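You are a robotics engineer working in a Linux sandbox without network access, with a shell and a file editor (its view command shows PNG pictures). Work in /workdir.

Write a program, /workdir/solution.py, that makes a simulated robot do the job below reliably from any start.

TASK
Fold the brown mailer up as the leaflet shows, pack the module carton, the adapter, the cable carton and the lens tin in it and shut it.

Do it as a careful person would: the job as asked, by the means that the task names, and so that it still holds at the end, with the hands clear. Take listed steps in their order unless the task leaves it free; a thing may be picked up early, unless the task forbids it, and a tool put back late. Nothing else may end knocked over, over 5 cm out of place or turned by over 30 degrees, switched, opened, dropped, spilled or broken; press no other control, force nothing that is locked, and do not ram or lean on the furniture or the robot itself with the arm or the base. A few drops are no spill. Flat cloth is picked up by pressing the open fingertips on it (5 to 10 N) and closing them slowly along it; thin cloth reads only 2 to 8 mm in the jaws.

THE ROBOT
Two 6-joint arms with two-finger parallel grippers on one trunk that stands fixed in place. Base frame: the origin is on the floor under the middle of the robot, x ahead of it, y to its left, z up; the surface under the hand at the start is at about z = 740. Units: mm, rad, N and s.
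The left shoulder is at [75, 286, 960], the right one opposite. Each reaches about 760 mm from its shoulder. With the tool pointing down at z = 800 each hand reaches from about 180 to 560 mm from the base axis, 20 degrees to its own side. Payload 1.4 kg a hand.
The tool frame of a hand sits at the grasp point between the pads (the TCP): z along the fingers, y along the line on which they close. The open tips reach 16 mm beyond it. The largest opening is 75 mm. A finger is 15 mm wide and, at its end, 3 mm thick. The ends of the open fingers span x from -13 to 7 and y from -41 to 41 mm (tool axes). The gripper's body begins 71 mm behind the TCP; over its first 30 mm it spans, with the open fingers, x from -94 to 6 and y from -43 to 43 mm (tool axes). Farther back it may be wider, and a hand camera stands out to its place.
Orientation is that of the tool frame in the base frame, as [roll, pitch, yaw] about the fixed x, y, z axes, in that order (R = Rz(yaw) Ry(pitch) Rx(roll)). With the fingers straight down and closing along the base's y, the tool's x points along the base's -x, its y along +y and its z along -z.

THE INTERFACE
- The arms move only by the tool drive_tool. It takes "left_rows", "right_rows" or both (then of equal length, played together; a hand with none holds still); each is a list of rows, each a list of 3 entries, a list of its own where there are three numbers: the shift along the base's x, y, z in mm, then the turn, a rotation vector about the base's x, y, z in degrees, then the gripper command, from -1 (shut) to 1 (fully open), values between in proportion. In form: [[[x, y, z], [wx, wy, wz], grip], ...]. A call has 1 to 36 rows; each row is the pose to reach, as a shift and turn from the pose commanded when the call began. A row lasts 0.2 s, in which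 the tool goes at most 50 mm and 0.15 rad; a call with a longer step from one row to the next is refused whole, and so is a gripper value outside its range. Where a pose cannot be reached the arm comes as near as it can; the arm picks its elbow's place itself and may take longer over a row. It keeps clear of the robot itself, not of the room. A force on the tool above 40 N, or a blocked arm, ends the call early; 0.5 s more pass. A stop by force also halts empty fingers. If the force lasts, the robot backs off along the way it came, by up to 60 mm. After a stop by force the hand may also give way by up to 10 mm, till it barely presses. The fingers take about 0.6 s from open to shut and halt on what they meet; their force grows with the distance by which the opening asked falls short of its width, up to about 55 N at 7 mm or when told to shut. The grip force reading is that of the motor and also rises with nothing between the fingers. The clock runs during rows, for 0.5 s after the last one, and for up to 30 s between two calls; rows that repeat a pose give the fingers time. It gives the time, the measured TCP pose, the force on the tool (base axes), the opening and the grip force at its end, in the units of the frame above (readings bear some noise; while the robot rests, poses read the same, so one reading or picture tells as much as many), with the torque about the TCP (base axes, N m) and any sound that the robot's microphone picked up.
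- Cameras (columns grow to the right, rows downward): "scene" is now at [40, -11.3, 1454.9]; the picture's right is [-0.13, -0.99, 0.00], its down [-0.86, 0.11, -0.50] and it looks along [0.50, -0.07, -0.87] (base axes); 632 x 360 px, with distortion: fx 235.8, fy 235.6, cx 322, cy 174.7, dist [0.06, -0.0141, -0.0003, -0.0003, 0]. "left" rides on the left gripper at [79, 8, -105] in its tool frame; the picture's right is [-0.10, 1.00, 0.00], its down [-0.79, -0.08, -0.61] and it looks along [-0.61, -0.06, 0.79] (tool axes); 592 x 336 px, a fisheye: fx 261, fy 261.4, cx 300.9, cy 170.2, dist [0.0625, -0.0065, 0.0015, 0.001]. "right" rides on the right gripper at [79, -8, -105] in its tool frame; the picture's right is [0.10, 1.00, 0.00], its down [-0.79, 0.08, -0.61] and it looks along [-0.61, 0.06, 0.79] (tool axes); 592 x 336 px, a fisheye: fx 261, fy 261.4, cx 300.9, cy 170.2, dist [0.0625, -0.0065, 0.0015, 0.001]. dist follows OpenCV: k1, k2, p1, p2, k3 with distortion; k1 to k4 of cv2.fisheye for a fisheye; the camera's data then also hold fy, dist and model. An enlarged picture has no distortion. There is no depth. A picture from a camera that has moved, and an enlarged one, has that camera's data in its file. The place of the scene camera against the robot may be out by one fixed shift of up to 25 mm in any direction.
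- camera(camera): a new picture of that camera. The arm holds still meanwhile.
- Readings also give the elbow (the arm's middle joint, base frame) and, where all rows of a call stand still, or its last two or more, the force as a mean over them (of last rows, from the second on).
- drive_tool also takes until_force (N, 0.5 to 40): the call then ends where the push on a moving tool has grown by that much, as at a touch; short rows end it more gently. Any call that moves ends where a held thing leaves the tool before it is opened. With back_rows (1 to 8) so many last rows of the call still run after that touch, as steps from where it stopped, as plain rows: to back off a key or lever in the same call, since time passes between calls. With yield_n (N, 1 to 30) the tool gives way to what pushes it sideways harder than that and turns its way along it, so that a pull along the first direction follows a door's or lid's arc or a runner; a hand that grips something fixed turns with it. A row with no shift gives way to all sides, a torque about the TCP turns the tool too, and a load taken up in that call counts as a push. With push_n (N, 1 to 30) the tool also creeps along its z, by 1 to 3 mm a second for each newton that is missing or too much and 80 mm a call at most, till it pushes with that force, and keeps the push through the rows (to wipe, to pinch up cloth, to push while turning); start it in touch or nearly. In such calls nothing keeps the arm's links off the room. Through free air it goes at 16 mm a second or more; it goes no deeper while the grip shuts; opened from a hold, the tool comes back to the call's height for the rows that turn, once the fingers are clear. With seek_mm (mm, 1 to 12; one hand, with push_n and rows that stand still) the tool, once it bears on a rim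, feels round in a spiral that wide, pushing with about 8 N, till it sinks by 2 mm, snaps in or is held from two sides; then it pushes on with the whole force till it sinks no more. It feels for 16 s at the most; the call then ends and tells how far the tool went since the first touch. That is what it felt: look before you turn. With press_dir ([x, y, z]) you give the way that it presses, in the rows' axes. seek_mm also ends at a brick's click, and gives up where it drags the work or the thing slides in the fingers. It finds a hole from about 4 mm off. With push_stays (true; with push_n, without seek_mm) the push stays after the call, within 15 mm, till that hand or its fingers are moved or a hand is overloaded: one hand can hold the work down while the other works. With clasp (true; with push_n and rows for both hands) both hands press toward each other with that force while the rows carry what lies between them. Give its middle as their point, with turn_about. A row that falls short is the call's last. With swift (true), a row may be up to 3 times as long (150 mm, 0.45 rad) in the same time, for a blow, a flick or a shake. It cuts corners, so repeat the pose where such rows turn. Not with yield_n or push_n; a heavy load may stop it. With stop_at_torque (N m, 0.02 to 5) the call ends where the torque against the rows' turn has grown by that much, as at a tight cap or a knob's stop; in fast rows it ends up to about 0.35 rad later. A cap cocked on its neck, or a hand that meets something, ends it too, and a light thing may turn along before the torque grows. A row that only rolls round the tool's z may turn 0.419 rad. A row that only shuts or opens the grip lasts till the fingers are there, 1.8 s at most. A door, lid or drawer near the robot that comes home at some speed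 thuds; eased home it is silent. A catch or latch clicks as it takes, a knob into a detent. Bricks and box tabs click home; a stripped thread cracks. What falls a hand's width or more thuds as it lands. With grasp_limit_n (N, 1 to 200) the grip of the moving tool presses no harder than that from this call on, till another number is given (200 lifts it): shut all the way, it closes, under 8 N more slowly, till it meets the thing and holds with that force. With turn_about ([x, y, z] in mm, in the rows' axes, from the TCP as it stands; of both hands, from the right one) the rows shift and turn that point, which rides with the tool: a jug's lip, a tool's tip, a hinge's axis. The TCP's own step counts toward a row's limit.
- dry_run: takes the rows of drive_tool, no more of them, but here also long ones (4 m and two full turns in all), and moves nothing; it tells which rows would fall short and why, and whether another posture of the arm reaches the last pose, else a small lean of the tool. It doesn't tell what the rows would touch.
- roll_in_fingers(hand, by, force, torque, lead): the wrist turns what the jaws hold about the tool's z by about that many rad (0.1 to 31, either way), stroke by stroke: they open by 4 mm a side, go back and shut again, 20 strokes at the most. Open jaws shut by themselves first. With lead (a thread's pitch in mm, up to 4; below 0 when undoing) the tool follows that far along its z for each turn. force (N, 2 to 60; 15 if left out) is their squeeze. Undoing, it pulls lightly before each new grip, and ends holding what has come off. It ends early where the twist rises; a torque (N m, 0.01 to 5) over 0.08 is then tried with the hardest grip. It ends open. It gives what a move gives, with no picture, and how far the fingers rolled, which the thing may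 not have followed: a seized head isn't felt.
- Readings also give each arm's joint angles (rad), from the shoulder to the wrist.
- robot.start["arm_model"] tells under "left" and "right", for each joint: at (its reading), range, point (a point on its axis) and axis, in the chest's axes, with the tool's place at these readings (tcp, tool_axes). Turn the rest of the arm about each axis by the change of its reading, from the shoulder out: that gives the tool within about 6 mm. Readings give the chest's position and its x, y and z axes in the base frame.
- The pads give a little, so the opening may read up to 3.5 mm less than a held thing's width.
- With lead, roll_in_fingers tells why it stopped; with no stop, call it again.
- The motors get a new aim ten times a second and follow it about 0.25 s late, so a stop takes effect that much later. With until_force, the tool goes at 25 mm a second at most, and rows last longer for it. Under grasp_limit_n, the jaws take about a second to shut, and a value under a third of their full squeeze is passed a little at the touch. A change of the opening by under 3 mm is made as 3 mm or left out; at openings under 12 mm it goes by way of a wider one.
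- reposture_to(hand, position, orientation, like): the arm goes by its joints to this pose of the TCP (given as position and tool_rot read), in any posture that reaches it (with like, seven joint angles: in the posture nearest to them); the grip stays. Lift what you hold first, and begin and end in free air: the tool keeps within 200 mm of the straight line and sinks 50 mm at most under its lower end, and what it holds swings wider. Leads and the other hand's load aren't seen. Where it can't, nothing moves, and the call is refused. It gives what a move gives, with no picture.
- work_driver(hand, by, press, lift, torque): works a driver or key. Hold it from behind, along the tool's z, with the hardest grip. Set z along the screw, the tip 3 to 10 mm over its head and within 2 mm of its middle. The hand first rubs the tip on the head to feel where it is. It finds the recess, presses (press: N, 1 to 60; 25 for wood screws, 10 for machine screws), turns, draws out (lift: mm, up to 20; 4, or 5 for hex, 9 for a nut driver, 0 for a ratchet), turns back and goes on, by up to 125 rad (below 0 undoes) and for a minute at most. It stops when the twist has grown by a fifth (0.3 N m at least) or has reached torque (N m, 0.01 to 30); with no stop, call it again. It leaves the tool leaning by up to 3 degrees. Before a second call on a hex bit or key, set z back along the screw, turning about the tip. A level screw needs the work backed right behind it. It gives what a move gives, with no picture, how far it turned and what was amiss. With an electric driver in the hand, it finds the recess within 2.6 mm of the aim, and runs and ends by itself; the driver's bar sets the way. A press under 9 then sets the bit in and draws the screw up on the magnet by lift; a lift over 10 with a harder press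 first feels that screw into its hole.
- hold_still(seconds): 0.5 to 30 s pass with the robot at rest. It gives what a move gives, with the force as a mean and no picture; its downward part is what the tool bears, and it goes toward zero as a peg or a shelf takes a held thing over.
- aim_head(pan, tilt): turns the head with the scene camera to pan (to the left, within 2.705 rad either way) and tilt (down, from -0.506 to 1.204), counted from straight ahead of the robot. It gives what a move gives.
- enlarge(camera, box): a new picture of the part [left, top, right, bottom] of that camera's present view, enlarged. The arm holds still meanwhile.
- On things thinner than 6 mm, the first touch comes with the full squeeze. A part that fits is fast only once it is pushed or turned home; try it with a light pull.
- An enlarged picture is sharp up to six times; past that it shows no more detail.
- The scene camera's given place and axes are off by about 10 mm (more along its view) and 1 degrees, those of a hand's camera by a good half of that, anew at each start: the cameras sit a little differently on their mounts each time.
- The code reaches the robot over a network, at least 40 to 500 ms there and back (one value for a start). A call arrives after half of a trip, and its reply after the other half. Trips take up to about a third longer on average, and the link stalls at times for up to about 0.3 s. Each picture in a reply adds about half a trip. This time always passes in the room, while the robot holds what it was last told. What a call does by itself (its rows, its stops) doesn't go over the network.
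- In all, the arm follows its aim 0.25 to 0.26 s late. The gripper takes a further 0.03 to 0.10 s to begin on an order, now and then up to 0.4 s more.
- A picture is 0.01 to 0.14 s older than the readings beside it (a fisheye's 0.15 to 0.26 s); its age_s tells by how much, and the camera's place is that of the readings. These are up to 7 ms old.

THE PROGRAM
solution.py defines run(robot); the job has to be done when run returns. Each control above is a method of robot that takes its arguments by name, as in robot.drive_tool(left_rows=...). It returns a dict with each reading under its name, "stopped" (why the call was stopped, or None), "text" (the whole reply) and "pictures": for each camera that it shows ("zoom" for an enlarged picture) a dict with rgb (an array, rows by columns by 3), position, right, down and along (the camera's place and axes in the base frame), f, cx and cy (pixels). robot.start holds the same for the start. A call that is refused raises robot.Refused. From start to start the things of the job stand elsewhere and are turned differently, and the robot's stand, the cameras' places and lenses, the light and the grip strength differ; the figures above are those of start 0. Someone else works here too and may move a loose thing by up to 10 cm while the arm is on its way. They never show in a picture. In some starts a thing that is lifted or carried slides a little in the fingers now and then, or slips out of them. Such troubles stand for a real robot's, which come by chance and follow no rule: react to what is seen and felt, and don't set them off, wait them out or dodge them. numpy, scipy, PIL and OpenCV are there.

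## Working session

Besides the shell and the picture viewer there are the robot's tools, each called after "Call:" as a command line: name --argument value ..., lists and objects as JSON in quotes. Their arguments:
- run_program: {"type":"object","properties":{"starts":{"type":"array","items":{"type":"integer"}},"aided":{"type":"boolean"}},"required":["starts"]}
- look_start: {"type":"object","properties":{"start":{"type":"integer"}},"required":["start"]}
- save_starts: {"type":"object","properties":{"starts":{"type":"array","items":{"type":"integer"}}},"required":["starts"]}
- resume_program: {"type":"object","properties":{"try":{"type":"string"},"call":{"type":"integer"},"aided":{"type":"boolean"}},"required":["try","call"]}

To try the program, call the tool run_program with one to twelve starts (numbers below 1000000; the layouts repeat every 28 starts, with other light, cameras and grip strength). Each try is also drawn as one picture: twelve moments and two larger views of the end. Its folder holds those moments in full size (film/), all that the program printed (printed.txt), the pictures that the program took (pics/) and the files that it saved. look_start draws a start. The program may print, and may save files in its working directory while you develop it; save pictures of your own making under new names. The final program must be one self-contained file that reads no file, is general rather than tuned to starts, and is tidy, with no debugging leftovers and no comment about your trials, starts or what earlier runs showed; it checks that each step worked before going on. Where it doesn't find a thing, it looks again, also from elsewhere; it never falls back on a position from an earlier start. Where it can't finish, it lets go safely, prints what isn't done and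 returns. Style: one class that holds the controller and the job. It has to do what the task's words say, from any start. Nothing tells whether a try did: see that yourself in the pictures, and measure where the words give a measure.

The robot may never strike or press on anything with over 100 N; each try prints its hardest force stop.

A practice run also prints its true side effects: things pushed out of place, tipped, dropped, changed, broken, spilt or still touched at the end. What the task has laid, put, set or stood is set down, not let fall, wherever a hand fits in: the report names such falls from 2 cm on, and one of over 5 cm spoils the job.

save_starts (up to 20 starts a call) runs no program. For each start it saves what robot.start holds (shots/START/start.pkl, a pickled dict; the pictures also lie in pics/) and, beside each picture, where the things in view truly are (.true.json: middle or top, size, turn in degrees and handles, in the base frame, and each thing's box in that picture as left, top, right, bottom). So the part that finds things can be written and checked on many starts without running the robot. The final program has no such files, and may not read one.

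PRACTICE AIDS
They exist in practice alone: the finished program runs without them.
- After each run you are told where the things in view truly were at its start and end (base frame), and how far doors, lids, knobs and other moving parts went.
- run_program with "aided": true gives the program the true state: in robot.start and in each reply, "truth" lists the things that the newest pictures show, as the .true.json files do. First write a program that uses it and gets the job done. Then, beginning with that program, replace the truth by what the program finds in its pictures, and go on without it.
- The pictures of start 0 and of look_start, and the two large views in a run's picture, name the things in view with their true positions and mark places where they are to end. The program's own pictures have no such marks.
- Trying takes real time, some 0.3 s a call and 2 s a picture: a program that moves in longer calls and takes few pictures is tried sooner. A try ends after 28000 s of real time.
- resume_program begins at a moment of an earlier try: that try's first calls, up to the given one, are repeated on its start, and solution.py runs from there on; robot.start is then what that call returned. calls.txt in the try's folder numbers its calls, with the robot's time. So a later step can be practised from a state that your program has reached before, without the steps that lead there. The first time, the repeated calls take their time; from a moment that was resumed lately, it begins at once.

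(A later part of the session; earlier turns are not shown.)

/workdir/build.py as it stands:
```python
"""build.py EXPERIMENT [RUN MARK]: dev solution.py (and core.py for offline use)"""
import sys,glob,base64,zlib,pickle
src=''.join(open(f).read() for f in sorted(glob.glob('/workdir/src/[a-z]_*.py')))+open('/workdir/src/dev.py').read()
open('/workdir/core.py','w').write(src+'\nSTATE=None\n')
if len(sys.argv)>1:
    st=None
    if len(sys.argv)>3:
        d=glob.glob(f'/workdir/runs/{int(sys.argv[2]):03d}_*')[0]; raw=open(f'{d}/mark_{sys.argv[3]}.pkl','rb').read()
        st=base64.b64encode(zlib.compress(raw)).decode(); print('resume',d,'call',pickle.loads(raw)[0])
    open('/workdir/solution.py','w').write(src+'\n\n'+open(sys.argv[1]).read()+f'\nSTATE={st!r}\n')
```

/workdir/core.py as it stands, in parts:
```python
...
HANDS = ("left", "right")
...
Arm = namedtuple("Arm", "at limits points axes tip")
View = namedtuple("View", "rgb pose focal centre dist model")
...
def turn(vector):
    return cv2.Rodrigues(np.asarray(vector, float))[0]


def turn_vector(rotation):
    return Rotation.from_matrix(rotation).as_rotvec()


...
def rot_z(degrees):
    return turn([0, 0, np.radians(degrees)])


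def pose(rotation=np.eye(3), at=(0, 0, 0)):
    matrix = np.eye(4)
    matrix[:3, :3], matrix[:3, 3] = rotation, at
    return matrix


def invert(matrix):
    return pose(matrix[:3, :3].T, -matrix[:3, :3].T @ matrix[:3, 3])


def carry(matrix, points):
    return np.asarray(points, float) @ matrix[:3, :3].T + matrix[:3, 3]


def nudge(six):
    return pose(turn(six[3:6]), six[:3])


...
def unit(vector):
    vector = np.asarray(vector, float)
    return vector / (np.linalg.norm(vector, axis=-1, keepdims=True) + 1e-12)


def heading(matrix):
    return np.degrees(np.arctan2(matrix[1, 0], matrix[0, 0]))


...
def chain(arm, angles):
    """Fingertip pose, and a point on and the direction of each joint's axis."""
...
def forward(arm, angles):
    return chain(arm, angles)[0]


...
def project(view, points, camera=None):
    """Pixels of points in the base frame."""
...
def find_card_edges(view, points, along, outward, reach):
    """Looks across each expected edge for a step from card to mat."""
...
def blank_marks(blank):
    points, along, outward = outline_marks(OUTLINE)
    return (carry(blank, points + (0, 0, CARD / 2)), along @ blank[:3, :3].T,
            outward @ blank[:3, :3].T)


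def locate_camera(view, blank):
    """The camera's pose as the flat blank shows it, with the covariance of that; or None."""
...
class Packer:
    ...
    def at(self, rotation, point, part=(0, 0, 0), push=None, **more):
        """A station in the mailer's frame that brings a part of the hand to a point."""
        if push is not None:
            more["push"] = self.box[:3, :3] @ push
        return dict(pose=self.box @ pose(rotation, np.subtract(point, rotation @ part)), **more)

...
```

```bash
cd /workdir && python3 -c "
import pickle,numpy as np,json
d=pickle.load(open('shots/4/start.pkl','rb'))
print(d.keys()); 
import pprint
pprint.pprint(d['arm_model']['left'],width=200,compact=True)
d=pickle.load(open('runs/052_start4/cal.pkl','rb'))
print(d.keys()); 
for t in d['truth'][:6]: print(t)
print(d['box'])
"; cat g3.py | head -120
```

```text
dict_keys(['stopped', 'text', 'clock', 'left_position', 'left_tool_rot', 'left_force', 'left_moment', 'left_finger_gap', 'left_gripper_force', 'left_joint angles', 'left_elbow', 'right_position', 'right_tool_rot', 'right_force', 'right_moment', 'right_finger_gap', 'right_gripper_force', 'right_joint angles', 'right_elbow', 'chest position', 'chest axes', 'head pan, tilt', 'pictures', 'arm_model'])
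{'at': [0.34435, 0.32481, 0.0, 1.55963, 1.26117, 1.57551, 0.34278],
 'axis': [[0.0, 0.0, -1.0], [0.3375, 0.9413, 0.0], [0.0, 0.0, 0.0], [0.3375, 0.9413, 0.0], [0.3375, 0.9413, 0.0], [0.9413, -0.3375, -0.0041], [0.0023, -0.0058, 1.0]],
 'point': [[60.0, 300.0, -40.9], [78.8, 293.2, 0.0], [78.8, 293.2, 0.0], [158.1, 264.8, 250.2], [394.9, 179.9, 231.7], [431.8, 166.7, 157.5], [394.6, 180.2, 122.4]],
 'range': [[-2.58309, 3.01942], [-1.53589, 2.05949], [0.0, 0.0], [0.03491, 3.05433], [-1.53589, 1.53589], [0.03491, 3.10669], [-2.05949, 2.05949]],
 'slides': [False, False, False, False, False, False, False],
 'tcp': [350.3, 181.0, -8.5],
 'tool_axes': [[-1.0, 0.0015, 0.0023], [0.0015, 1.0, 0.0058], [-0.0023, 0.0058, -1.0]]}
dict_keys(['views', 'arms', 'mount', 'box', 'head', 'truth'])
{'name': 'brown mailer', 'centre': [469.0, -13.0, 741.0], 'size': [196.0, 113.0, 3.0], 'yaw': -95.0, 'tilt': 0, 'foot_top_z': [740.0, 743.0]}
{'name': 'brown mailer inside', 'top': [473.0, -14.0, 743.0], 'size': [152.0, 86.0], 'yaw': -95.0}
{'name': 'brown mailer left front ear', 'centre': [395.0, 113.0, 741.0], 'handles': [[401.0, 133.0, 741.0]], 'moves': 'turns', 'axis': [1.0, -0.09, 0.0], 'pivot': [391.0, 89.0, 741.0], 'now': -0.0, 'shut_open': [90.0, 0.0]}
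{'name': 'brown mailer left inner wall', 'centre': [486.0, 177.0, 741.0], 'handles': [[487.0, 198.0, 741.0]], 'moves': 'turns', 'axis': [1.0, -0.09, 0.0], 'pivot': [483.0, 149.0, 741.0], 'now': 0.0, 'shut_open': [90.0, 0.0]}
{'name': 'brown mailer left wall top', 'centre': [483.0, 146.0, 741.0], 'moves': 'turns', 'axis': [1.0, -0.09, 0.0], 'pivot': [482.0, 142.0, 741.0], 'now': 0.0, 'shut_open': [90.0, 0.0]}
{'name': 'brown mailer left outer wall', 'centre': [480.0, 114.0, 741.0], 'moves': 'turns', 'axis': [1.0, -0.09, 0.0], 'pivot': [477.0, 85.0, 741.0], 'now': -0.0, 'shut_open': [90.0, 0.0]}
[[-1.04528463e-01  9.94521895e-01  0.00000000e+00  4.64000000e+02]
 [-9.94521895e-01 -1.04528463e-01  0.00000000e+00  0.00000000e+00]
 [ 0.00000000e+00  0.00000000e+00  1.00000000e+00  7.41500000e+02]
 [ 0.00000000e+00  0.00000000e+00  0.00000000e+00  1.00000000e+00]]
"""offline geometry: hands, arms, card; clearances and pictures"""
from core import *
from scipy.spatial import ConvexHull, cKDTree
import pickle
np.set_printoptions(precision=2,suppress=True,linewidth=200)
_d=pickle.load(open('/workdir/shots/4/start.pkl','rb'))
ARM={h:make_arm(_d['arm_model'][h],np.array(_d['chest position'])) for h in HANDS}
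SEC=[(16,-6,6,3),(4,-16,6,4.5),(-5,-24,6,6),(-16,-34,6,9),(-25,-44,6,12),(-36,-56,6,16),(-46,-75,6,20),(-52,-94,6,21),(-66,-94,6,22)]
def boxv(x,y,z): return np.array([(a,b,c) for a in x for b in y for c in z],float)
def cyl(a,b,r,n=12):
    a,b=np.array(a,float),np.array(b,float); z=unit(b-a); x=unit(np.cross(z,[0.3,0.5,0.81])); y=np.cross(z,x); t=np.arange(n)*2*np.pi/n
    ring=r*(np.outer(np.cos(t),x)+np.outer(np.sin(t),y)); return np.r_[a+ring,b+ring]
def surf(V,step):
    out=[V]
    for s in ConvexHull(V).simplices:
        T=V[s]; e=[np.linalg.norm(T[(i+1)%3]-T[(i+2)%3]) for i in range(3)]; k=int(np.argmin(e)); a,b,c=T[k],T[(k+1)%3],T[(k+2)%3]
        for t in np.linspace(0,1,int(max(e)/step)+2)[1:]:
            p,q=a+(b-a)*t,a+(c-a)*t; out.append(np.linspace(p,q,int(np.linalg.norm(p-q)/step)+2))
    P=np.vstack(out); return P[np.unique(np.round(P/(0.6*step)),axis=0,return_index=True)[1]] if step>2 else P[np.unique(np.round(P/0.9),axis=0,return_index=True)[1]]
FING=[np.r_[boxv(a[1:3],(0,a[3]),(a[0]-16,)),boxv(b[1:3],(0,b[3]),(b[0]-16,))] for a,b in zip(SEC,SEC[1:])]
FP=np.vstack([surf(V,1.5 if i<1 else 2.5 if i<4 else 4) for i,V in enumerate(FING)])
def body(h):
    s=-SIDE[h]
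    return [boxv((-94,6),(-43,43),(-82,-111)),cyl((-44,0,-111),(-44,0,-175),30),boxv((75,97),(8*s-12,8*s+12),(-122,-146)),cyl((0,0,-135),(80,8*s,-138),6,6)]
BP={h:np.vstack([surf(V,5) for V in body(h)]) for h in HANDS}
def half(grip): return (grip+1)/2*38
def hand_pieces(h,G,grip):
    P=[(V+(0,half(grip),0))*(1,s,1) for V in FING for s in(1,-1)]+body(h)
    return [carry(G,V) for V in P]
def hand_points(h,G,grip):
    return carry(G,np.r_[FP+(0,half(grip),0),(FP+(0,half(grip),0))*(1,-1,1),BP[h]])
def arm_caps(h,q,arm=None):
    tip,P,A=chain(arm or ARM[h],q)
    c=carry(tip,(-44,0,-183))
    return [(P[1],P[2],38),(P[2],P[3],30),(P[3]-A[3]*15,P[3]+A[3]*15,32),(P[3],P[4],28),(P[4]+A[4]*-5,c+(c-P[4])*0.3,30)]
def arm_points(h,q,arm=None):
    out=[]
    for a,b,r in arm_caps(h,q,arm):
        n=int(np.linalg.norm(b-a)/10)+2; ring=cyl(a,b,r,16)[:16]-a
        out+=[(np.linspace(a,b,n)[:,None]+ring).reshape(-1,3)]
    return np.vstack(out)
# ---- card
def mir(P,s): return np.array(P,float)*(s,1)
def sym(P): P=np.array(P,float); return np.r_[P,P[::-1]*(-1,1)]
PAN={'floor':(None,None,None,sym([(96.7,-55),(96.7,55)])),
 'F':('floor',(0,-56.5),(-1,0),sym([(95,-57),(95,-113.8)])),
 'B':('floor',(0,56.5),(1,0),sym([(95,57),(95,114)])),
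 'L':('B',(0,114.7),(1,0),sym([(87.3,115),(87.3,224)])),
 'K':('L',(0,224.2),(1,0),sym([(82.3,225),(82.3,254),(76,270),(61,276.2)]))}
for n,s in(('l',-1),('r',1)):
    ear=[(95.5,59.3),(142.8,59.3),(146.3,63),(146.3,96.4),(121.6,110.4),(95.5,112.3)]
    PAN[n+'fe']=('F',(95*s,0),(0,-s),mir(ear,s)*(1,-1)); PAN[n+'be']=('B',(95*s,0),(0,-s),mir(ear,s))
    PAN[n+'O']=('floor',(98.2*s,0),(0,-s),mir([(98.5,-58),(156.2,-58),(156.2,58),(98.5,58)],s))
    PAN[n+'T']=(n+'O',(156.2*s,0),(0,-s),mir([(156.2,-53.7),(163.1,-53.7),(163.1,53.7),(156.2,53.7)],s))
    PAN[n+'I']=(n+'T',(163.1*s,0),(0,-s),mir([(163.1,-53.6),(218,-50.8),(218,50.8),(163.1,53.6)],s))
    PAN[n+'W']=('L',(87.3*s,0),(0,-s),mir([(87.5,117.3),(102.8,122.2),(120.2,138.6),(135.6,163.4),(135.6,200.6),(87.5,217.8)],s))
def panel_poses(A):
    out={}
    for n,(par,pt,ax,poly) in PAN.items():
        if par is None:
            R=rot_x(-A.get('tilt',0)); p=np.array([0,56.5,0]); out[n]=pose(R,p-R@p); continue
        R=turn(np.radians(A.get(n,0))*np.r_[ax,0.]); p=np.r_[pt,0.]; out[n]=out[par]@pose(R,p-R@p)
    return out
EQ={n:ConvexHull(v[3]).equations for n,v in PAN.items()}
def card_gaps(P,A,B=np.eye(4)):
    """signed distance of points to each panel"""
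    out={}
    for n,M in panel_poses(A).items():
        Q=carry(invert(B@M),P); a=(Q[:,:2]@EQ[n][:,:2].T+EQ[n][:,2]).max(1); b=np.abs(Q[:,2])-1.5
        out[n]=np.where((a>0)&(b>0),np.hypot(a,b),np.maximum(a,b))
    return out
def card_pieces(A,B): return [carry(B@M,np.r_[np.c_[PAN[n][3],PAN[n][3][:,0]*0+1.5],np.c_[PAN[n][3],PAN[n][3][:,0]*0-1.5]]) for n,M in panel_poses(A).items()]
def ik(h,G,margin=0.08,arm=None):
    s=SIDE[h]
    for q0 in ([0.4*s,0.9,1.3,0.9,1.57,0.],[0.6*s,0.8,2.2,-0.5,1.57,0.]):
        q=inverse(arm or ARM[h],G,np.array(q0),margin)
        if q is not None: return q
def hands_gap(S,arms=ARM):
    P={h:np.r_[hand_points(h,G,g)[::3],arm_points(h,q,arms[h])] for h,(G,g,q) in S.items()}
    return cKDTree(P['left']).query(P['right'])[0].min()
def body_gap(h,G,g,q):
    P=np.r_[hand_points(h,G,g)[::3],arm_points(h,q)]; P=P[np.linalg.norm(P-(60,-300*SIDE[h],960),axis=1)>120]
    d=np.abs(P-(0,0,890))-(135,380,25); return np.linalg.norm(np.maximum(d,0),axis=1).min()+min(d.max(1).min(),0)
def report(S,A,B,lim=6):
    """S: hand -> (pose, grip, q)"""
    s=''
    for h,(G,g,q) in S.items():
        P=hand_points(h,G,g)
        if q is not None: P=np.r_[P,arm_points(h,q)]
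        s+=f' {h[0]}:'+('' if q is not None else 'NOIK ')
        for n,d in card_gaps(P,A,B).items():
            if d.min()<lim: s+=f"{n}={d.min():.1f}(z{carry(invert(G),P[d.argmin()])[2]:.0f}) "
        if P[:,2].min()-B[2,3]+1.5<lim: s+=f'table={P[:,2].min()-B[2,3]+1.5:.1f} '
    if len(S)==2 and all(v[2] is not None for v in S.values()): s+=f' hands {hands_gap(S):.0f}'
    return s
def render(pieces,B,az,el,scale=1.0,size=(420,340),centre=(0,10,60)):
    """orthographic, z-buffered; az 0 looks from the robot"""
    f=np.array([np.sin(np.radians(-az))*np.cos(np.radians(el)),np.cos(np.radians(az))*np.cos(np.radians(el)),-np.sin(np.radians(el))])
    r=np.array([np.cos(np.radians(az)),np.sin(np.radians(az)),0]); R=np.array([r,np.cross(f,r),f])
    im=np.full((size[1],size[0],3),235,np.uint8); Z=np.full(im.shape[:2],1e9,np.float32)
    for V,col in pieces:
        Q=(carry(invert(B),V)-centre)@R.T*scale+(size[0]/2,size[1]/2,0); H=ConvexHull(Q,qhull_options='QJ')
        for s,e in zip(H.simplices,H.equations):
            if e[2]>-0.02: continue
            T=Q[s]; x0,y0=np.maximum(np.floor(T[:,:2].min(0)),0).astype(int); x1,y1=np.minimum(np.ceil(T[:,:2].max(0))+1,size).astype(int)
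            if x1<=x0 or y1<=y0: continue
            m=np.zeros((y1-y0,x1-x0),np.uint8); cv2.fillConvexPoly(m,np.int32((T[:,:2]-(x0,y0))*16),1,8,4)
            X,Y=np.meshgrid(np.arange(x0,x1),np.arange(y0,y1)); z=np.clip(-(e[0]*X+e[1]*Y+e[3])/e[2],T[:,2].min(),T[:,2].max())
            k=(m>0)&(z<Z[y0:y1,x0:x1]); Z[y0:y1,x0:x1][k]=z[k]; im[y0:y1,x0:x1][k]=np.clip(np.array(col)*(0.62+0.38*(e[:3]@unit([0.4,-0.6,-0.7]))),0,255)
    E=np.zeros(Z.shape,bool); E[1:]|=np.abs(np.diff(Z,axis=0))>6; E[:,1:]|=np.abs(np.diff(Z,axis=1))>6; im[E]//=3
    return im
def scene(S,A,B):
    P=[(V,(110,170,230)) for V in card_pieces(A,B)]
    for h,(G,g,q) in S.items():
        col=(230,140,110) if h=='left' else (120,200,120)
        P+=[(V,col) for V in hand_pieces(h,G,g)]
        if q is not None: P+=[(cyl(a,b,r,10),(215,215,215)) for a,b,r in arm_caps(h,q)[1:]]
    return P
def show(frames,views=((0,20),(90,0)),cols=None,scale=0.8,out='/workdir/tmp/a.png',**k):
    from mont import mont
```

```bash
cd /workdir && python3 build.py && cat > c1.py <<'EOF'
from core import *
import pickle,sys,time
np.set_printoptions(precision=2,suppress=True,linewidth=200)
for s in (22,7,4):
    d=pickle.load(open(f'runs/052_start{s}/cal.pkl','rb'))
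    t=d['truth'][0]; print(s,t['centre'],t['yaw'],d['box'][:3,3],heading(d['box']))
    B=pose(rot_z(t['yaw']),(*t['centre'][:2],741.5))
    for name,b in (('rough',d['box']),('true',B)):
        ok=[];t0=time.time()
        for h,q,v,lead in d['views']:
            v=View(*v); r=locate_camera(v,b); ok.append(r is not None)
        print(name,''.join('x' if o else '.' for o in ok[::2]),''.join('x' if o else '.' for o in ok[1::2]),round(time.time()-t0,1))
EOF
python3 c1.py
```

```text
22 [412.0, -28.0, 741.0] -84.0 [444.  -24.  741.5] -84.00000000000003
rough xxxxxx.xxx.xxxxxxxxxxxx.xxx.xxxx xxxxxxxxxxxx..xxxxx.x.xxxxxxx.xx 8.0
true xxxxxxxxxxxxxxxxxxxxxxxxxxxxxxxx xxxxxxxxxxxxxxxxxxxxxxxxxxxxxxxx 7.8
7 [457.0, -149.0, 741.0] -82.0 [ 484.  -152.   741.5] -81.00000000000001
rough xxxxxxxxxxx.xxxxxxxxxx.xxxxxxxxx xxxxxxxxxxxxxx.x.xx.xxxxxxxxxxxx 7.6
true xxxxxxxxxxxxxxxxxxxxxxxxxxxxxxxx xxxxxxxxxxxxxxxxxxxxxxxxxxxxxxxx 8.0
4 [469.0, -13.0, 741.0] -95.0 [464.    0.  741.5] -96.0
rough xxxxxxxxxxxxxxxxxxxxxxxxxxxxxxxx xxxxxxxxxxxxxxxxxxxxxxxxxxxxxxxx 7.3
true xxxxxxxxxxxxxxxxxxxxxxxxxxxxxxxx xxxxxxxxxxxxxxxxxxxxxxxxxxxxxxxx 7.0
```

```bash
cd /workdir && cat > c2.py <<'EOF'
from core import *
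import pickle
np.set_printoptions(precision=2,suppress=True,linewidth=200)
D={}
for s in (22,7,4):
    d=pickle.load(open(f'runs/052_start{s}/cal.pkl','rb'))
    t=d['truth'][0]; B=pose(rot_z(t['yaw']),(*t['centre'][:2],741.5))
    obs={h:[] for h in HANDS}
    for h,q,v,lead in d['views']:
        v=View(*v); r=locate_camera(v,B)
        v=v._replace(pose=r[0]); points,along,outward=blank_marks(B)
        found,px,n=find_card_edges(v,points,along,outward,3)
        res=((project(v,points[found])-px)*n).sum(1)
        obs[h].append(dict(q=q,cam=r[0],cov=r[1],lead=lead,pts=points[found],px=px,n=n,res=res,view=v._replace(rgb=None),out=outward[found]))
    D[s]=dict(obs=obs,B=B,arms={h:Arm(*a) for h,a in d['arms'].items()},mount=d['mount'],rough=d['box'])
    for h in HANDS:
        print(s,h,'n',np.mean([len(o['res']) for o in obs[h]]),'rms',np.mean([o['res'].std() for o in obs[h]]).round(2),'mean',np.mean([o['res'].mean() for o in obs[h]]).round(2),'sd',np.median([np.sqrt(np.diag(o['cov']))*[1,1,1,57,57,57] for o in obs[h]],0))
pickle.dump({s:dict(d,arms={h:tuple(a) for h,a in d['arms'].items()},obs={h:[dict(o,view=tuple(o['view'])) for o in d['obs'][h]] for h in HANDS}) for s,d in D.items()},open('tmp/calobs.pkl','wb'))
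for h in HANDS:
    Q=np.array([o['q'] for o in D[4]['obs'][h]]); print(h,Q.min(0),Q.max(0))
EOF
python3 c2.py
```

```text
22 left n 172.46875 rms 0.38 mean 0.06 sd [0.77 0.84 0.53 0.13 0.12 0.1 ]
22 right n 172.8125 rms 0.37 mean 0.05 sd [0.96 0.89 0.53 0.13 0.15 0.1 ]
7 left n 180.0625 rms 0.33 mean 0.04 sd [0.68 0.69 0.53 0.11 0.1  0.09]
7 right n 170.125 rms 0.35 mean 0.07 sd [1.09 0.86 0.56 0.12 0.16 0.09]
4 left n 181.5625 rms 0.38 mean 0.08 sd [0.86 0.95 0.64 0.14 0.13 0.09]
4 right n 192.03125 rms 0.34 mean 0.06 sd [0.77 0.75 0.54 0.11 0.11 0.09]
left [-0.21 -0.4   1.03 -0.45  0.71 -1.54] [0.68 0.8  2.7  1.35 2.14 1.06]
right [-0.25  0.05  0.95 -1.22  0.54 -1.41] [0.83 0.89 2.74 1.37 2.21 1.07]
```

```bash
cd /workdir && cat > c3.py <<'EOF'
from core import *
import pickle,sys
np.set_printoptions(precision=2,suppress=True,linewidth=200)
D=pickle.load(open('tmp/calobs.pkl','rb'))
def links(arm,q):
    L=[];link=np.eye(4)
    for i in range(6):
        R=turn(arm.axes[i]*(q[i]-arm.at[i])); link=link@pose(R,arm.points[i]-R@arm.points[i]); L.append(link)
    return L
def gtorque(arm,q,com=(-30,0,-130),m=(1.47,0.98,0.47,0.4,0.8)):
    tip,P,A=chain(arm,q)
    C=[(P[1]+P[2])/2,(P[2]+P[3])/2,(P[3]+P[4])/2,carry(tip,(-44,0,-180)),carry(tip,com)]
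    tau=np.zeros(6)
    for k,(c,mm) in enumerate(zip(C,m)):
        for j in range(k+2): tau[j]+=A[j]@np.cross(c-P[j],(0,0,-9.81*mm))/1000
    return tau
def fitm(d,h,kinds,sel=None,free_box=False):
    arm=Arm(*d['arms'][h]); obs=d['obs'][h]; 
    T=np.array([gtorque(arm,o['q']) for o in obs])
    names=[];sp=[]
    def add(n,k,s): names.extend([n]*k); sp.extend(np.broadcast_to(s,k))
    add('off',6,0.04); add('mount',6,[4]*3+[0.015]*3)
    if 'flex' in kinds: add('flex',6,[0.003]*3+[0.03]*3)
    if 'lash' in kinds: add('lash',6,0.01)
    if 'lead' in kinds: add('lead',6,1)
    if 'gain' in kinds: add('gain',6,0.02)
    if 'sq' in kinds: add('sq',6,0.02)
    if 'base' in kinds: add('base',6,[5]*3+[0.01]*3)
    if 'geo' in kinds: add('geo',18,2); add('ax',18,0.005)
    names=np.array(names);sp=np.array(sp)
    qm=np.mean([o['q'] for o in obs],0)
    def model(x,i):
        o=obs[i]; g=lambda n:x[names==n]; q=o['q']+g('off'); a=arm
        if 'flex' in kinds: q=q+g('flex')*T[i]
        if 'lash' in kinds: q=q+g('lash')*np.tanh(T[i]/0.03)
        if 'lead' in kinds: q=q+g('lead')*o['lead']
        if 'gain' in kinds: q=q+g('gain')*(o['q']-qm)
        if 'sq' in kinds: q=q+g('sq')*(o['q']-qm)**2
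        if 'geo' in kinds: a=arm._replace(points=arm.points+g('geo').reshape(6,3),axes=unit(arm.axes+g('ax').reshape(6,3)))
        M=forward(a,q)
        if 'base' in kinds: c=pose(at=arm.points[0]); M=c@nudge(g('base'))@invert(c)@M
        return M@d['mount'][h]@nudge(g('mount'))
    play=np.diag([0.3]*3+[0.001]*3)**2
    W=[np.linalg.inv(np.linalg.cholesky(o['cov']*0.5+play)) for o in obs]
    def err(x,i):
        e=invert(obs[i]['cam'])@model(x,i); return np.r_[e[:3,3],turn_vector(e[:3,:3])]
    idx=range(len(obs)) if sel is None else sel
    f=least_squares(lambda x:np.concatenate([x/sp]+[W[i]@err(x,i) for i in idx]),sp*0,x_scale=sp,loss='soft_l1',f_scale=2)
    x=f.x; M=d['mount'][h]@nudge(x[names=='mount'])
    tipe=np.array([(model(x,i)@invert(M))[:3,3]-(obs[i]['cam']@invert(M))[:3,3] for i in range(len(obs))])
    E=np.array([err(x,i) for i in range(len(obs))])
    return dict(x=x,names=names,chi=f.fun[len(x):].std(),tipe=tipe,E=E,T=T,model=model)
if __name__=='__main__':
  for kinds in sys.argv[1:]:
    print('==',kinds)
    for s,d in D.items():
        for h in HANDS:
            r=fitm(d,h,kinds.split('+')); x,n=r['x'],r['names']
            print(s,h[0],'chi %.2f'%r['chi'],'tip',r['tipe'].std(0),'rot',np.degrees(r['E'][:,3:].std(0)),*[f"{k}{(x[n==k]*(1 if k in('lead',) else 57.3 if k not in('mount','base') else np.array([1,1,1,57.3,57.3,57.3])))}" for k in dict.fromkeys(n) if k not in('geo','ax')])
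EOF
python3 c3.py none flex lash
```

```text
== none
22 l chi 3.23 tip [1.73 1.8  1.6 ] rot [0.2  0.21 0.14] off[ 0.12  0.69 -1.02  1.66  1.42  1.29] mount[-4.36  2.8  -2.56  0.02 -0.18  0.12]
22 r chi 2.35 tip [1.12 1.06 1.26] rot [0.18 0.22 0.13] off[-0.41  0.76 -0.94  1.64 -0.1   1.37] mount[ 0.08 -0.33 13.24 -0.13 -0.06  0.16]
7 l chi 5.89 tip [2.5  2.85 3.53] rot [0.46 0.36 0.23] off[-0.17  1.9  -2.08  4.24  2.14  0.19] mount[-1.19 -2.07  7.2   0.3  -0.39 -0.18]
7 r chi 2.13 tip [1.02 1.1  0.57] rot [0.18 0.16 0.17] off[-0.17 -0.33  0.38 -0.09 -0.05  1.23] mount[ 0.19 -1.05  9.29 -0.05  0.02  0.19]
4 l chi 3.77 tip [1.9  1.92 2.54] rot [0.28 0.17 0.29] off[ 0.36 -1.75  2.59 -3.64 -0.79 -0.24] mount[ 6.08  2.7   8.6  -0.43  0.64 -0.08]
4 r chi 2.54 tip [1.25 1.26 1.48] rot [0.19 0.21 0.15] off[-0.03 -1.26  1.71 -2.27  0.15  3.33] mount[-0.22 -2.8  -4.78  0.27 -0.45  0.19]
== flex
22 l chi 2.39 tip [0.97 1.47 1.35] rot [0.31 0.19 0.15] off[ 0.28  0.83 -1.48  1.37  1.6   1.41] mount[-3.87  2.31 -2.43  0.04 -0.22  0.03] flex[-0.   -0.03  0.07  0.76 -0.41 -1.91]
22 r chi 1.87 tip [0.84 1.08 0.95] rot [0.14 0.19 0.15] off[-0.35  0.88 -1.29  1.53 -0.03  1.43] mount[-0.08 -0.66 13.55 -0.2  -0.1   0.16] flex[ 0.   -0.03  0.06  0.47 -0.14 -0.96]
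7 l chi 4.87 tip [1.4  2.34 2.76] rot [0.63 0.3  0.31] off[ 0.08  2.96 -3.51  3.71  2.32  0.38] mount[-0.4  -2.41  6.39  0.38 -0.31 -0.25] flex[ 0.   -0.1   0.23  0.85 -1.32 -3.19]
7 r chi 1.71 tip [0.7  1.13 0.56] rot [0.15 0.13 0.12] off[-0.15 -0.61  0.05 -0.26  0.04  1.22] mount[ 0.02 -1.27  9.58 -0.09  0.01  0.21] flex[ 0.    0.02  0.07  0.52 -0.59 -0.98]
4 l chi 2.86 tip [1.42 1.74 2.02] rot [0.38 0.26 0.16] off[ 0.04 -3.18  2.92 -3.5  -1.08 -0.47] mount[ 5.37  1.49 11.12 -0.23  0.56 -0.03] flex[ 0.    0.1   0.   -0.    2.34  0.61]
4 r chi 2.15 tip [1.   1.28 0.84] rot [0.23 0.24 0.15] off[-0.05 -2.16  1.47 -2.26  0.07  3.31] mount[-0.22 -3.1  -4.56  0.29 -0.51  0.15] flex[-0.    0.1   0.05  0.23  0.18 -0.04]
== lash
22 l chi 2.83 tip [1.33 1.62 1.72] rot [0.2  0.21 0.17] off[ 0.17  0.62 -0.98  1.35  1.43  1.33] mount[-4.13  2.65 -2.45  0.04 -0.17  0.1 ] lash[-0.    0.04 -0.06  0.41 -0.07 -0.12]
22 r chi 2.10 tip [0.94 1.04 1.21] rot [0.14 0.21 0.15] off[-0.42  0.64 -0.88  1.5  -0.08  1.37] mount[ 0.13 -0.55 13.7  -0.16 -0.07  0.15] lash[ 0.    0.04 -0.05  0.29 -0.01 -0.03]
7 l chi 5.62 tip [2.13 2.73 3.68] rot [0.52 0.33 0.32] off[-0.15  1.79 -1.88  3.23  2.15  0.23] mount[-1.28 -1.72  6.82  0.42 -0.42 -0.19] lash[-0.    0.1  -0.11  0.81 -0.1  -0.24]
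7 r chi 1.72 tip [0.69 1.09 0.6 ] rot [0.13 0.16 0.12] off[-0.12 -0.29  0.32 -0.29  0.07  1.24] mount[ 0.06 -1.05  9.3  -0.13  0.01  0.2 ] lash[ 0.   -0.02  0.02  0.29 -0.13 -0.02]
4 l chi 3.48 tip [1.61 1.88 2.75] rot [0.3  0.22 0.21] off[ 0.3  -1.92  2.53 -3.35 -0.82 -0.3 ] mount[ 6.03  1.69  9.77 -0.39  0.63 -0.07] lash[ 0.   -0.11  0.14 -0.18  0.26  0.1 ]
4 r chi 2.54 tip [1.24 1.24 1.47] rot [0.19 0.22 0.15] off[-0.02 -1.16  1.61 -2.24  0.15  3.33] mount[-0.21 -2.72 -4.91  0.27 -0.44  0.2 ] lash[-0.   -0.07  0.1  -0.07 -0.01  0.01]
```

```bash
cd /workdir && python3 c3.py lead gain base flex+gain 2>&1 | cut -c1-230
```

```text
== lead
22 l chi 2.82 tip [1.46 1.55 1.63] rot [0.2  0.19 0.12] off[ 0.16  0.92 -1.24  1.68  1.43  1.3 ] mount[-4.48  2.87 -3.55  0.01 -0.19  0.12] lead[-0.77 -0.11 -0.01 -0.32  0.02 -0.09]
22 r chi 2.04 tip [1.01 0.86 1.21] rot [0.17 0.18 0.14] off[-0.42  0.85 -0.95  1.64 -0.1   1.36] mount[ 0.14  0.17 13.12 -0.22 -0.09  0.13] lead[-0.65 -0.1  -0.09 -0.26  0.    0.09]
7 l chi 5.35 tip [2.14 2.45 3.14] rot [0.54 0.31 0.24] off[-0.17  2.3  -2.51  4.34  2.26  0.26] mount[-1.8  -1.94  5.65  0.14 -0.54 -0.22] lead[-0.92 -0.2   0.06 -0.42  0.11 -0.04]
7 r chi 1.74 tip [0.92 0.76 0.58] rot [0.18 0.1  0.16] off[-0.16 -0.12  0.24 -0.07 -0.05  1.21] mount[ 0.33 -0.79  8.56 -0.11  0.01  0.17] lead[-0.62 -0.09 -0.14 -0.23  0.06  0.02]
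4 l chi 3.49 tip [1.71 1.81 2.48] rot [0.32 0.18 0.23] off[ 0.3  -1.8   2.74 -3.81 -0.91 -0.28] mount[ 6.    3.    8.66 -0.37  0.7  -0.03] lead[-0.32 -0.06 -0.18  0.16 -0.36 -0.  ]
4 r chi 2.39 tip [1.3  1.24 1.3 ] rot [0.19 0.19 0.14] off[-0.02 -1.18  1.68 -2.29  0.12  3.34] mount[-0.23 -2.42 -5.04  0.24 -0.49  0.17] lead[-0.35 -0.01 -0.22 -0.14 -0.05 -0.13]
== gain
22 l chi 2.36 tip [1.12 1.11 1.23] rot [0.29 0.21 0.14] off[ 0.23  1.04 -1.35  1.74  1.55  1.36] mount[-4.2   2.93 -3.84 -0.11 -0.21  0.07] gain[-0.68 -0.56 -0.04 -0.34  0.07  0.08]
22 r chi 1.76 tip [0.91 0.82 0.86] rot [0.19 0.17 0.15] off[-0.36  0.91 -1.06  1.74 -0.06  1.39] mount[ 0.13 -0.22 12.69 -0.32 -0.11  0.12] gain[-0.62 -0.84 -0.4  -0.44 -0.07  0.03]
7 l chi 4.44 tip [1.92 1.56 2.26] rot [0.55 0.35 0.23] off[-0.07  2.7  -3.    4.61  2.24  0.31] mount[-0.92 -1.77  4.7   0.01 -0.36 -0.21] gain[-1.74 -0.61  0.74  0.47 -0.14 -0.03]
7 r chi 1.67 tip [0.86 0.88 0.49] rot [0.15 0.11 0.15] off[-0.14 -0.2   0.35 -0.12  0.02  1.22] mount[ 0.34 -0.66  8.65 -0.18  0.04  0.19] gain[-0.55 -0.47 -0.5  -0.52  0.12  0.08]
4 l chi 2.48 tip [1.41 1.18 1.93] rot [0.32 0.21 0.18] off[ 0.1  -2.63  3.41 -3.9  -0.92 -0.42] mount[ 5.6   2.2  11.33 -0.16  0.55 -0.07] gain[ 0.59  0.01 -0.94 -0.69 -0.58 -0.08]
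4 r chi 1.95 tip [0.82 0.99 0.84] rot [0.23 0.22 0.15] off[-0.03 -1.52  1.93 -2.3   0.1   3.33] mount[-0.44 -3.2  -4.44  0.34 -0.49  0.19] gain[ 0.37  0.18 -0.58 -0.42  0.03 -0.07]
== base
22 l chi 1.64 tip [0.79 0.8  0.74] rot [0.14 0.18 0.14] off[ 0.5  -0.37  0.82  1.06  1.29  1.7 ] mount[-4.34  3.45 -4.97 -0.07 -0.13  0.09] base[ 9.16 -0.78 -0.61  0.25 -0.19 -0.03]
22 r chi 1.42 tip [0.7  0.74 0.72] rot [0.16 0.14 0.11] off[-0.35  0.15  0.12  1.69 -0.43  1.52] mount[-0.28  1.1  11.04 -0.23 -0.1   0.19] base[ 5.91  1.85 -3.4  -0.36 -0.56 -0.02]
7 l chi 1.57 tip [0.85 0.76 0.7 ] rot [0.1  0.13 0.13] off[ 0.6  -0.18  1.11  3.59  1.56  1.22] mount[-2.66 -2.03  3.18  0.27 -0.27 -0.1 ] base[18.12 -1.5  -2.69  0.65 -0.7  -0.04]
7 r chi 1.77 tip [0.89 0.9  0.49] rot [0.15 0.15 0.16] off[-0.12  0.27  0.64 -0.12 -0.09  1.29] mount[ 0.1  -0.5   8.18 -0.09  0.    0.2 ] base[ 2.33  0.24 -1.22 -0.11 -0.81 -0.01]
4 l chi 1.36 tip [0.71 0.83 0.67] rot [0.09 0.13 0.12] off[-0.28 -0.72  0.11 -2.85 -0.95 -0.65] mount[ 6.5   2.03 11.07 -0.2   0.46 -0.15] base[-12.82  -0.64  -0.27   0.31   0.34   0.02]
4 r chi 1.36 tip [0.52 0.64 0.49] rot [0.12 0.12 0.12] off[ 0.07  0.74 -0.11 -1.94 -0.15  3.59] mount[-0.89 -3.89 -4.04  0.32 -0.48  0.28] base[-7.07 -2.6   1.07 -0.3  -0.78  0.  ]
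== flex+gain
22 l chi 1.86 tip [0.96 0.83 1.15] rot [0.24 0.15 0.13] off[ 0.22 -0.94 -2.36  2.21  1.53  1.36] mount[-4.07  2.31 -2.91 -0.25 -0.14  0.12] flex[-0.    0.25  0.17 -0.19 -1.67 -3.51] gain[-0.98 -1.64  0.65 -0.32 -0.81 -0.05]
22 r chi 1.65 tip [0.86 0.83 0.88] rot [0.19 0.17 0.13] off[-0.37  1.32 -1.64  1.6  -0.07  1.38] mount[ 0.08  0.07 12.73 -0.29 -0.13  0.11] flex[-0.   -0.06  0.13  0.12 -0.42 -2.02] gain[-0.73 -0.08 -0.27 -0.36 -0.24 -0.04]
7 l chi 3.51 tip [1.33 1.1  2.72] rot [0.48 0.28 0.18] off[-0.17 -0.81 -3.92  4.24  2.1   0.33] mount[-1.45 -2.07  4.42 -0.1  -0.28 -0.09] flex[-0.    0.4   0.1   1.02 -3.51 -6.98] gain[-2.33 -2.13  1.66  1.12 -1.45 -0.29]
7 r chi 1.53 tip [0.68 0.88 0.51] rot [0.17 0.11 0.15] off[-0.14 -0.48  0.1  -0.3   0.06  1.18] mount[ 0.13 -0.61  8.88 -0.21 -0.02  0.16] flex[ 0.    0.03  0.05  0.47 -1.02 -2.01] gain[-0.7  -0.43 -0.3  -0.18 -0.32  0.03]
4 l chi 2.22 tip [1.2  0.99 1.65] rot [0.29 0.18 0.2 ] off[ 0.15  0.88  3.46 -4.72 -0.95 -0.37] mount[ 5.62  2.58 10.8  -0.06  0.53 -0.09] flex[-0.   -0.44  0.02  1.1   1.51  1.31] gain[ 0.78  3.15 -1.25  0.06  0.15 -0.01]
4 r chi 1.88 tip [0.78 0.98 0.83] rot [0.22 0.22 0.15] off[-0.02  0.05  1.18 -2.5   0.15  3.32] mount[-0.52 -2.76 -4.55  0.31 -0.5   0.2 ] flex[-0.   -0.19  0.16  0.12 -0.82 -0.13] gain[ 0.28  1.69 -0.53 -0.28 -0.21 -0.08]
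```

```bash
cd /workdir && sed -i "s/add('base',6,\[5\]\*3+\[0.01\]\*3)/add('base',6,[20]*3+[0.01 if 'rot' in kinds else 1e-5]*3)/; s/add('mount',6,\[4\]\*3+\[0.015\]\*3)/add('mount',6,[4,4,9]+[0.01]*3)/" c3.py && python3 c3.py base base+flex base+lash base+lead base+rot+flex+lead+lash 2>&1 | sed 's/  */ /g' | cut -c1-290
```

```text
== base
22 l chi 1.73 tip [0.86 0.76 0.75] rot [0.15 0.2 0.14] off[ 0.47 -0.48 0.92 1.01 1.51 1.47] mount[-4.84 3.55 -4.86 -0.09 -0.09 0.06] base[ 9.27 -1.27 -0.35 0. -0. -0. ]
22 r chi 1.75 tip [0.87 0.72 0.8 ] rot [0.18 0.22 0.12] off[-0.48 -0.29 0.27 1.58 -0.12 1.37] mount[-0.11 1.01 11.77 -0.19 -0.03 0.08] base[ 5.6 2.32 -2.19 -0. -0. -0. ]
7 l chi 2.41 tip [1.08 0.89 1.01] rot [0.19 0.27 0.17] off[ 0.63 -0.6 1.31 3.65 2.18 0.82] mount[-3.32 -2.15 3.43 0.17 -0.14 -0.01] base[18.53 -2.52 -2.55 0. -0. -0. ]
7 r chi 1.95 tip [0.97 0.94 0.53] rot [0.18 0.16 0.17] off[-0.2 -0.64 0.94 -0.27 -0.03 1.26] mount[ 0.07 -1.01 8.69 -0.11 0.06 0.14] base[ 2.56 0.43 0.3 -0. -0. -0. ]
4 l chi 1.46 tip [0.69 0.82 0.68] rot [0.11 0.14 0.15] off[-0.28 -0.24 -0.04 -2.77 -0.78 -0.51] mount[ 6.74 2.43 10.88 -0.19 0.33 0.01] base[-12.95 -0.76 -1.16 0. 0. 0. ]
4 r chi 1.86 tip [0.71 0.7 0.68] rot [0.18 0.21 0.15] off[-0. -0.05 0.23 -2.06 0.16 3.57] mount[-0.95 -4.14 -3.48 0.31 -0.32 0.04] base[-6.69 -2.13 2.33 -0. -0. -0. ]
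== base+flex
22 l chi 1.40 tip [0.57 0.73 0.63] rot [0.14 0.13 0.12] off[ 0.45 -0.97 0.52 1.01 1.47 1.46] mount[-4.69 2.85 -3.81 -0.04 -0.08 0.06] flex[-0. 0.04 0.05 0.54 0.48 -1.01] base[ 8.58 -1.15 -0.59 0. -0. -0. ]
22 r chi 1.59 tip [0.74 0.77 0.75] rot [0.15 0.2 0.12] off[-0.44 -0.72 -0.05 1.58 -0.13 1.41] mount[-0.21 0.67 12.2 -0.19 -0.05 0.07] flex[ 0. 0.04 0.05 0.39 0.14 -0.62] base[ 5.49 2.04 -2.57 -0. -0. -0. ]
7 l chi 2.24 tip [0.88 0.94 0.95] rot [0.19 0.22 0.18] off[ 0.66 -0.85 0.85 3.52 2.13 0.87] mount[-3.34 -2.35 3.8 0.23 -0.11 0.02] flex[-0. 0.02 0.06 0.4 0.34 -1.47] base[18.08 -1.94 -2.93 0. -0. -0. ]
7 r chi 1.58 tip [0.73 0.96 0.51] rot [0.15 0.14 0.13] off[-0.18 -1.58 0.81 -0.23 0.01 1.25] mount[-0.19 -0.83 8.87 -0.12 0.06 0.16] flex[ 0. 0.06 0.05 0.49 -0.34 -0.65] base[ 3.32 0.49 -1.48 -0. -0. -0. ]
4 l chi 1.15 tip [0.57 0.71 0.58] rot [0.06 0.12 0.1 ] off[-0.35 -1.04 -0.05 -2.83 -0.85 -0.56] mount[ 6.95 1.47 12.09 -0.16 0.32 0.01] flex[-0. 0.05 0.04 0.45 0.93 0.53] base[-12.58 -1.22 -0.92 0. -0. 0. ]
4 r chi 1.72 tip [0.58 0.76 0.64] rot [0.18 0.19 0.15] off[ 0.03 -0.55 -0.03 -2.05 0.17 3.6 ] mount[-0.96 -3.95 -3.42 0.31 -0.34 0.03] flex[-0. 0.03 0.06 0.3 -0.23 -1. ] base[-6.33 -2.33 1.12 -0. -0. 0. ]
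== base+lash
22 l chi 1.54 tip [0.73 0.74 0.71] rot [0.11 0.15 0.13] off[ 0.48 -0.46 0.78 0.88 1.5 1.49] mount[-4.74 3.23 -4.35 -0.05 -0.08 0.06] lash[-0. -0.03 0.05 0.22 0.04 -0.08] base[ 8.7 -1.01 -0.2 0. -0. -0. ]
22 r chi 1.64 tip [0.78 0.74 0.75] rot [0.15 0.21 0.12] off[-0.49 -0.22 0.12 1.53 -0.11 1.38] mount[-0.07 0.65 12.2 -0.2 -0.04 0.08] lash[ 0. -0.01 0.01 0.16 0.02 -0. ] base[ 4.99 2.11 -1.97 -0. -0. -0. ]
7 l chi 2.25 tip [0.91 0.94 1. ] rot [0.19 0.23 0.2 ] off[ 0.65 -0.61 1.28 3.23 2.18 0.85] mount[-3.48 -2.2 3.81 0.22 -0.15 -0.01] lash[ 0. -0.04 0.08 0.38 0.07 -0.07] base[18.48 -2.12 -2.38 0. -0. -0. ]
7 r chi 1.65 tip [0.71 1. 0.51] rot [0.13 0.16 0.12] off[-0.12 -0.47 0.63 -0.36 0.06 1.31] mount[-0.05 -1.08 8.98 -0.16 0.05 0.14] lash[ 0. -0.03 0.04 0.27 -0.11 -0.02] base[ 1.51 0.08 0.11 -0. -0. -0. ]
4 l chi 1.31 tip [0.68 0.82 0.65] rot [0.07 0.12 0.11] off[-0.32 -0.3 0.04 -2.91 -0.81 -0.54] mount[ 6.72 1.79 11.64 -0.18 0.33 0.02] lash[ 0. -0.02 0. 0.14 0.11 0.03] base[-13. -0.75 -0.38 0. -0. 0. ]
4 r chi 1.82 tip [0.7 0.7 0.66] rot [0.17 0.2 0.15] off[ 0.01 -0.01 0.12 -2.09 0.19 3.58] mount[-0.99 -4.09 -3.41 0.3 -0.32 0.04] lash[-0. -0. 0.01 0.09 -0.06 -0.01] base[-7.02 -2.28 2.15 -0. -0. 0. ]
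== base+lead
22 l chi 1.38 tip [0.67 0.46 0.77] rot [0.12 0.17 0.1 ] off[ 0.41 -0.36 0.75 1.1 1.52 1.4 ] mount[-4.79 3.87 -5.66 -0.15 -0.11 0.05] lead[-0.67 -0.12 -0.17 -0.19 -0.09 -0.1 ] base[ 9.02 -1.74 -1.12 0. -0. -0. ]
22 r chi 1.55 tip [0.85 0.56 0.76] rot [0.15 0.18 0.13] off[-0.51 -0.25 0.14 1.7 -0.11 1.34] mount[-0.32 1.59 11.58 -0.25 -0.04 0.09] lead[-0.57 -0.06 -0.17 -0.21 -0.05 0.06] base[ 5.09 2.57 -3.08 -0. -0. -0. ]
7 l chi 2.15 tip [0.98 0.52 0.93] rot [0.19 0.25 0.17] off[ 0.62 -0.28 1.04 3.65 2.21 0.82] mount[-3.5 -2.31 2.78 0.11 -0.16 -0.01] lead[-0.67 -0.1 -0.05 -0.13 -0.2 -0. ] base[18.03 -2.23 -1.85 0. -0. -0. ]
7 r chi 1.62 tip [0.85 0.6 0.54] rot [0.17 0.1 0.16] off[-0.24 -0.49 0.7 -0.12 -0.05 1.19] mount[ 0.1 -0.42 7.73 -0.14 0.04 0.12] lead[-0.59 -0.06 -0.19 -0.19 0.06 0.03] base[ 2.33 1. -0.76 -0. -0. -0. ]
4 l chi 1.16 tip [0.59 0.47 0.7 ] rot [0.1 0.14 0.1 ] off[-0.3 -0.17 -0.14 -2.72 -0.81 -0.55] mount[ 6.84 2.87 10.36 -0.22 0.32 0.01] lead[-0.62 -0.08 -0.11 -0.05 -0.18 -0.04] base[-13.11 -0.99 -1.8 0. 0. 0. ]
4 r chi 1.67 tip [0.72 0.66 0.65] rot [0.18 0.17 0.14] off[-0.04 0.01 0.15 -2.01 0.15 3.53] mount[-1.1 -3.42 -3.89 0.27 -0.34 0.04] lead[-0.54 -0.01 -0.13 -0.14 -0.03 -0.08] base[-6.92 -1.74 1.66 -0. -0. -0. ]
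== base+rot+flex+lead+lash
22 l chi 0.77 tip [0.38 0.38 0.54] rot [0.08 0.08 0.07] off[ 0.41 -0.31 0.37 1.07 1.29 1.52] mount[-4.5 3.15 -4.52 -0.04 -0.1 0.04] flex[0. 0.04 0.04 0.42 0.96 0.13] lash[-0. -0.02 0.02 0.1 0.05 -0.07] lead[-0.65 -0.06 -0.04 -0.06 0.01 -0.16] base[ 8.6 -1.19 -1.64 0.01 -0.6 -0.03]
22 r chi 0.82 tip [0.52 0.45 0.58] rot [0.1 0.09 0.07] off[-0.39 0.68 -0.26 1.73 -0.44 1.56] mount[-0.65 0.98 11.8 -0.22 -0.05 0.11] flex[0. 0.03 0.02 0.28 0.9 0.05] lash[-0. 0.04 -0.02 0.08 0.07 0.04] lead[-0.65 -0.04 -0.04 -0.04 -0.07 -0.01] base[ 5. 1.89 -3.97 -0.1 -1.24 -0.02]
7 l chi 0.77 tip [0.43 0.25 0.51] rot [0.07 0.07 0.05] off[ 0.58 -0.03 0.53 3.4 1.55 1.15] mount[-2.94 -2.01 2.68 0.25 -0.24 -0.12] flex[-0. 0.04 0.05 0.32 0.46 -0.34] lash[ 0. -0. 0.03 0.16 0.07 0.06] lead[-0.72 -0.08 0.03 -0.03 -0.07 -0.05] base[17.78 -1.48 -3.35 0.43 -1.06 -0.04]
7 r chi 0.83 tip [0.48 0.56 0.5 ] rot [0.08 0.1 0.05] off[-0.14 0.47 0.36 -0.24 -0.14 1.29] mount[-0.18 -0.8 8.38 -0.12 0.03 0.14] flex[ 0. 0.04 0.03 0.33 1.07 -0.04] lash[0. 0.03 0.02 0.17 0.02 0. ] lead[-0.6 -0.08 -0.07 -0.06 -0.05 -0.06] base[ 2.53 0.38 -1.73 -0.06 -1.43 -0.01]
4 l chi 0.71 tip [0.47 0.36 0.58] rot [0.06 0.09 0.06] off[-0.33 -0.74 -0.1 -2.75 -1.07 -0.49] mount[ 7.08 1.91 11.61 -0.16 0.33 0.01] flex[0. 0.04 0.02 0.35 0.91 0.48] lash[-0. -0.05 -0.01 0.06 0.06 -0.03] lead[-0.58 -0.01 -0.04 -0.01 -0.01 -0.09] base[-12.65 -0.92 -1.88 0.18 -0.21 0.02]
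4 r chi 0.82 tip [0.34 0.53 0.43] rot [0.08 0.08 0.07] off[ 0.06 1.05 -0.47 -1.94 -0.17 3.8 ] mount[-1.55 -3.67 -3.92 0.31 -0.36 0.06] flex[0. 0.03 0.05 0.28 0.88 0.96] lash[-0. 0.06 -0.03 0.02 0.05 -0. ] lead[-0.58 0. -0.03 -0.07 -0.07 -0.11] base[-7.19 -2.42 0.22 -0.06 -1.36 0. ]
```

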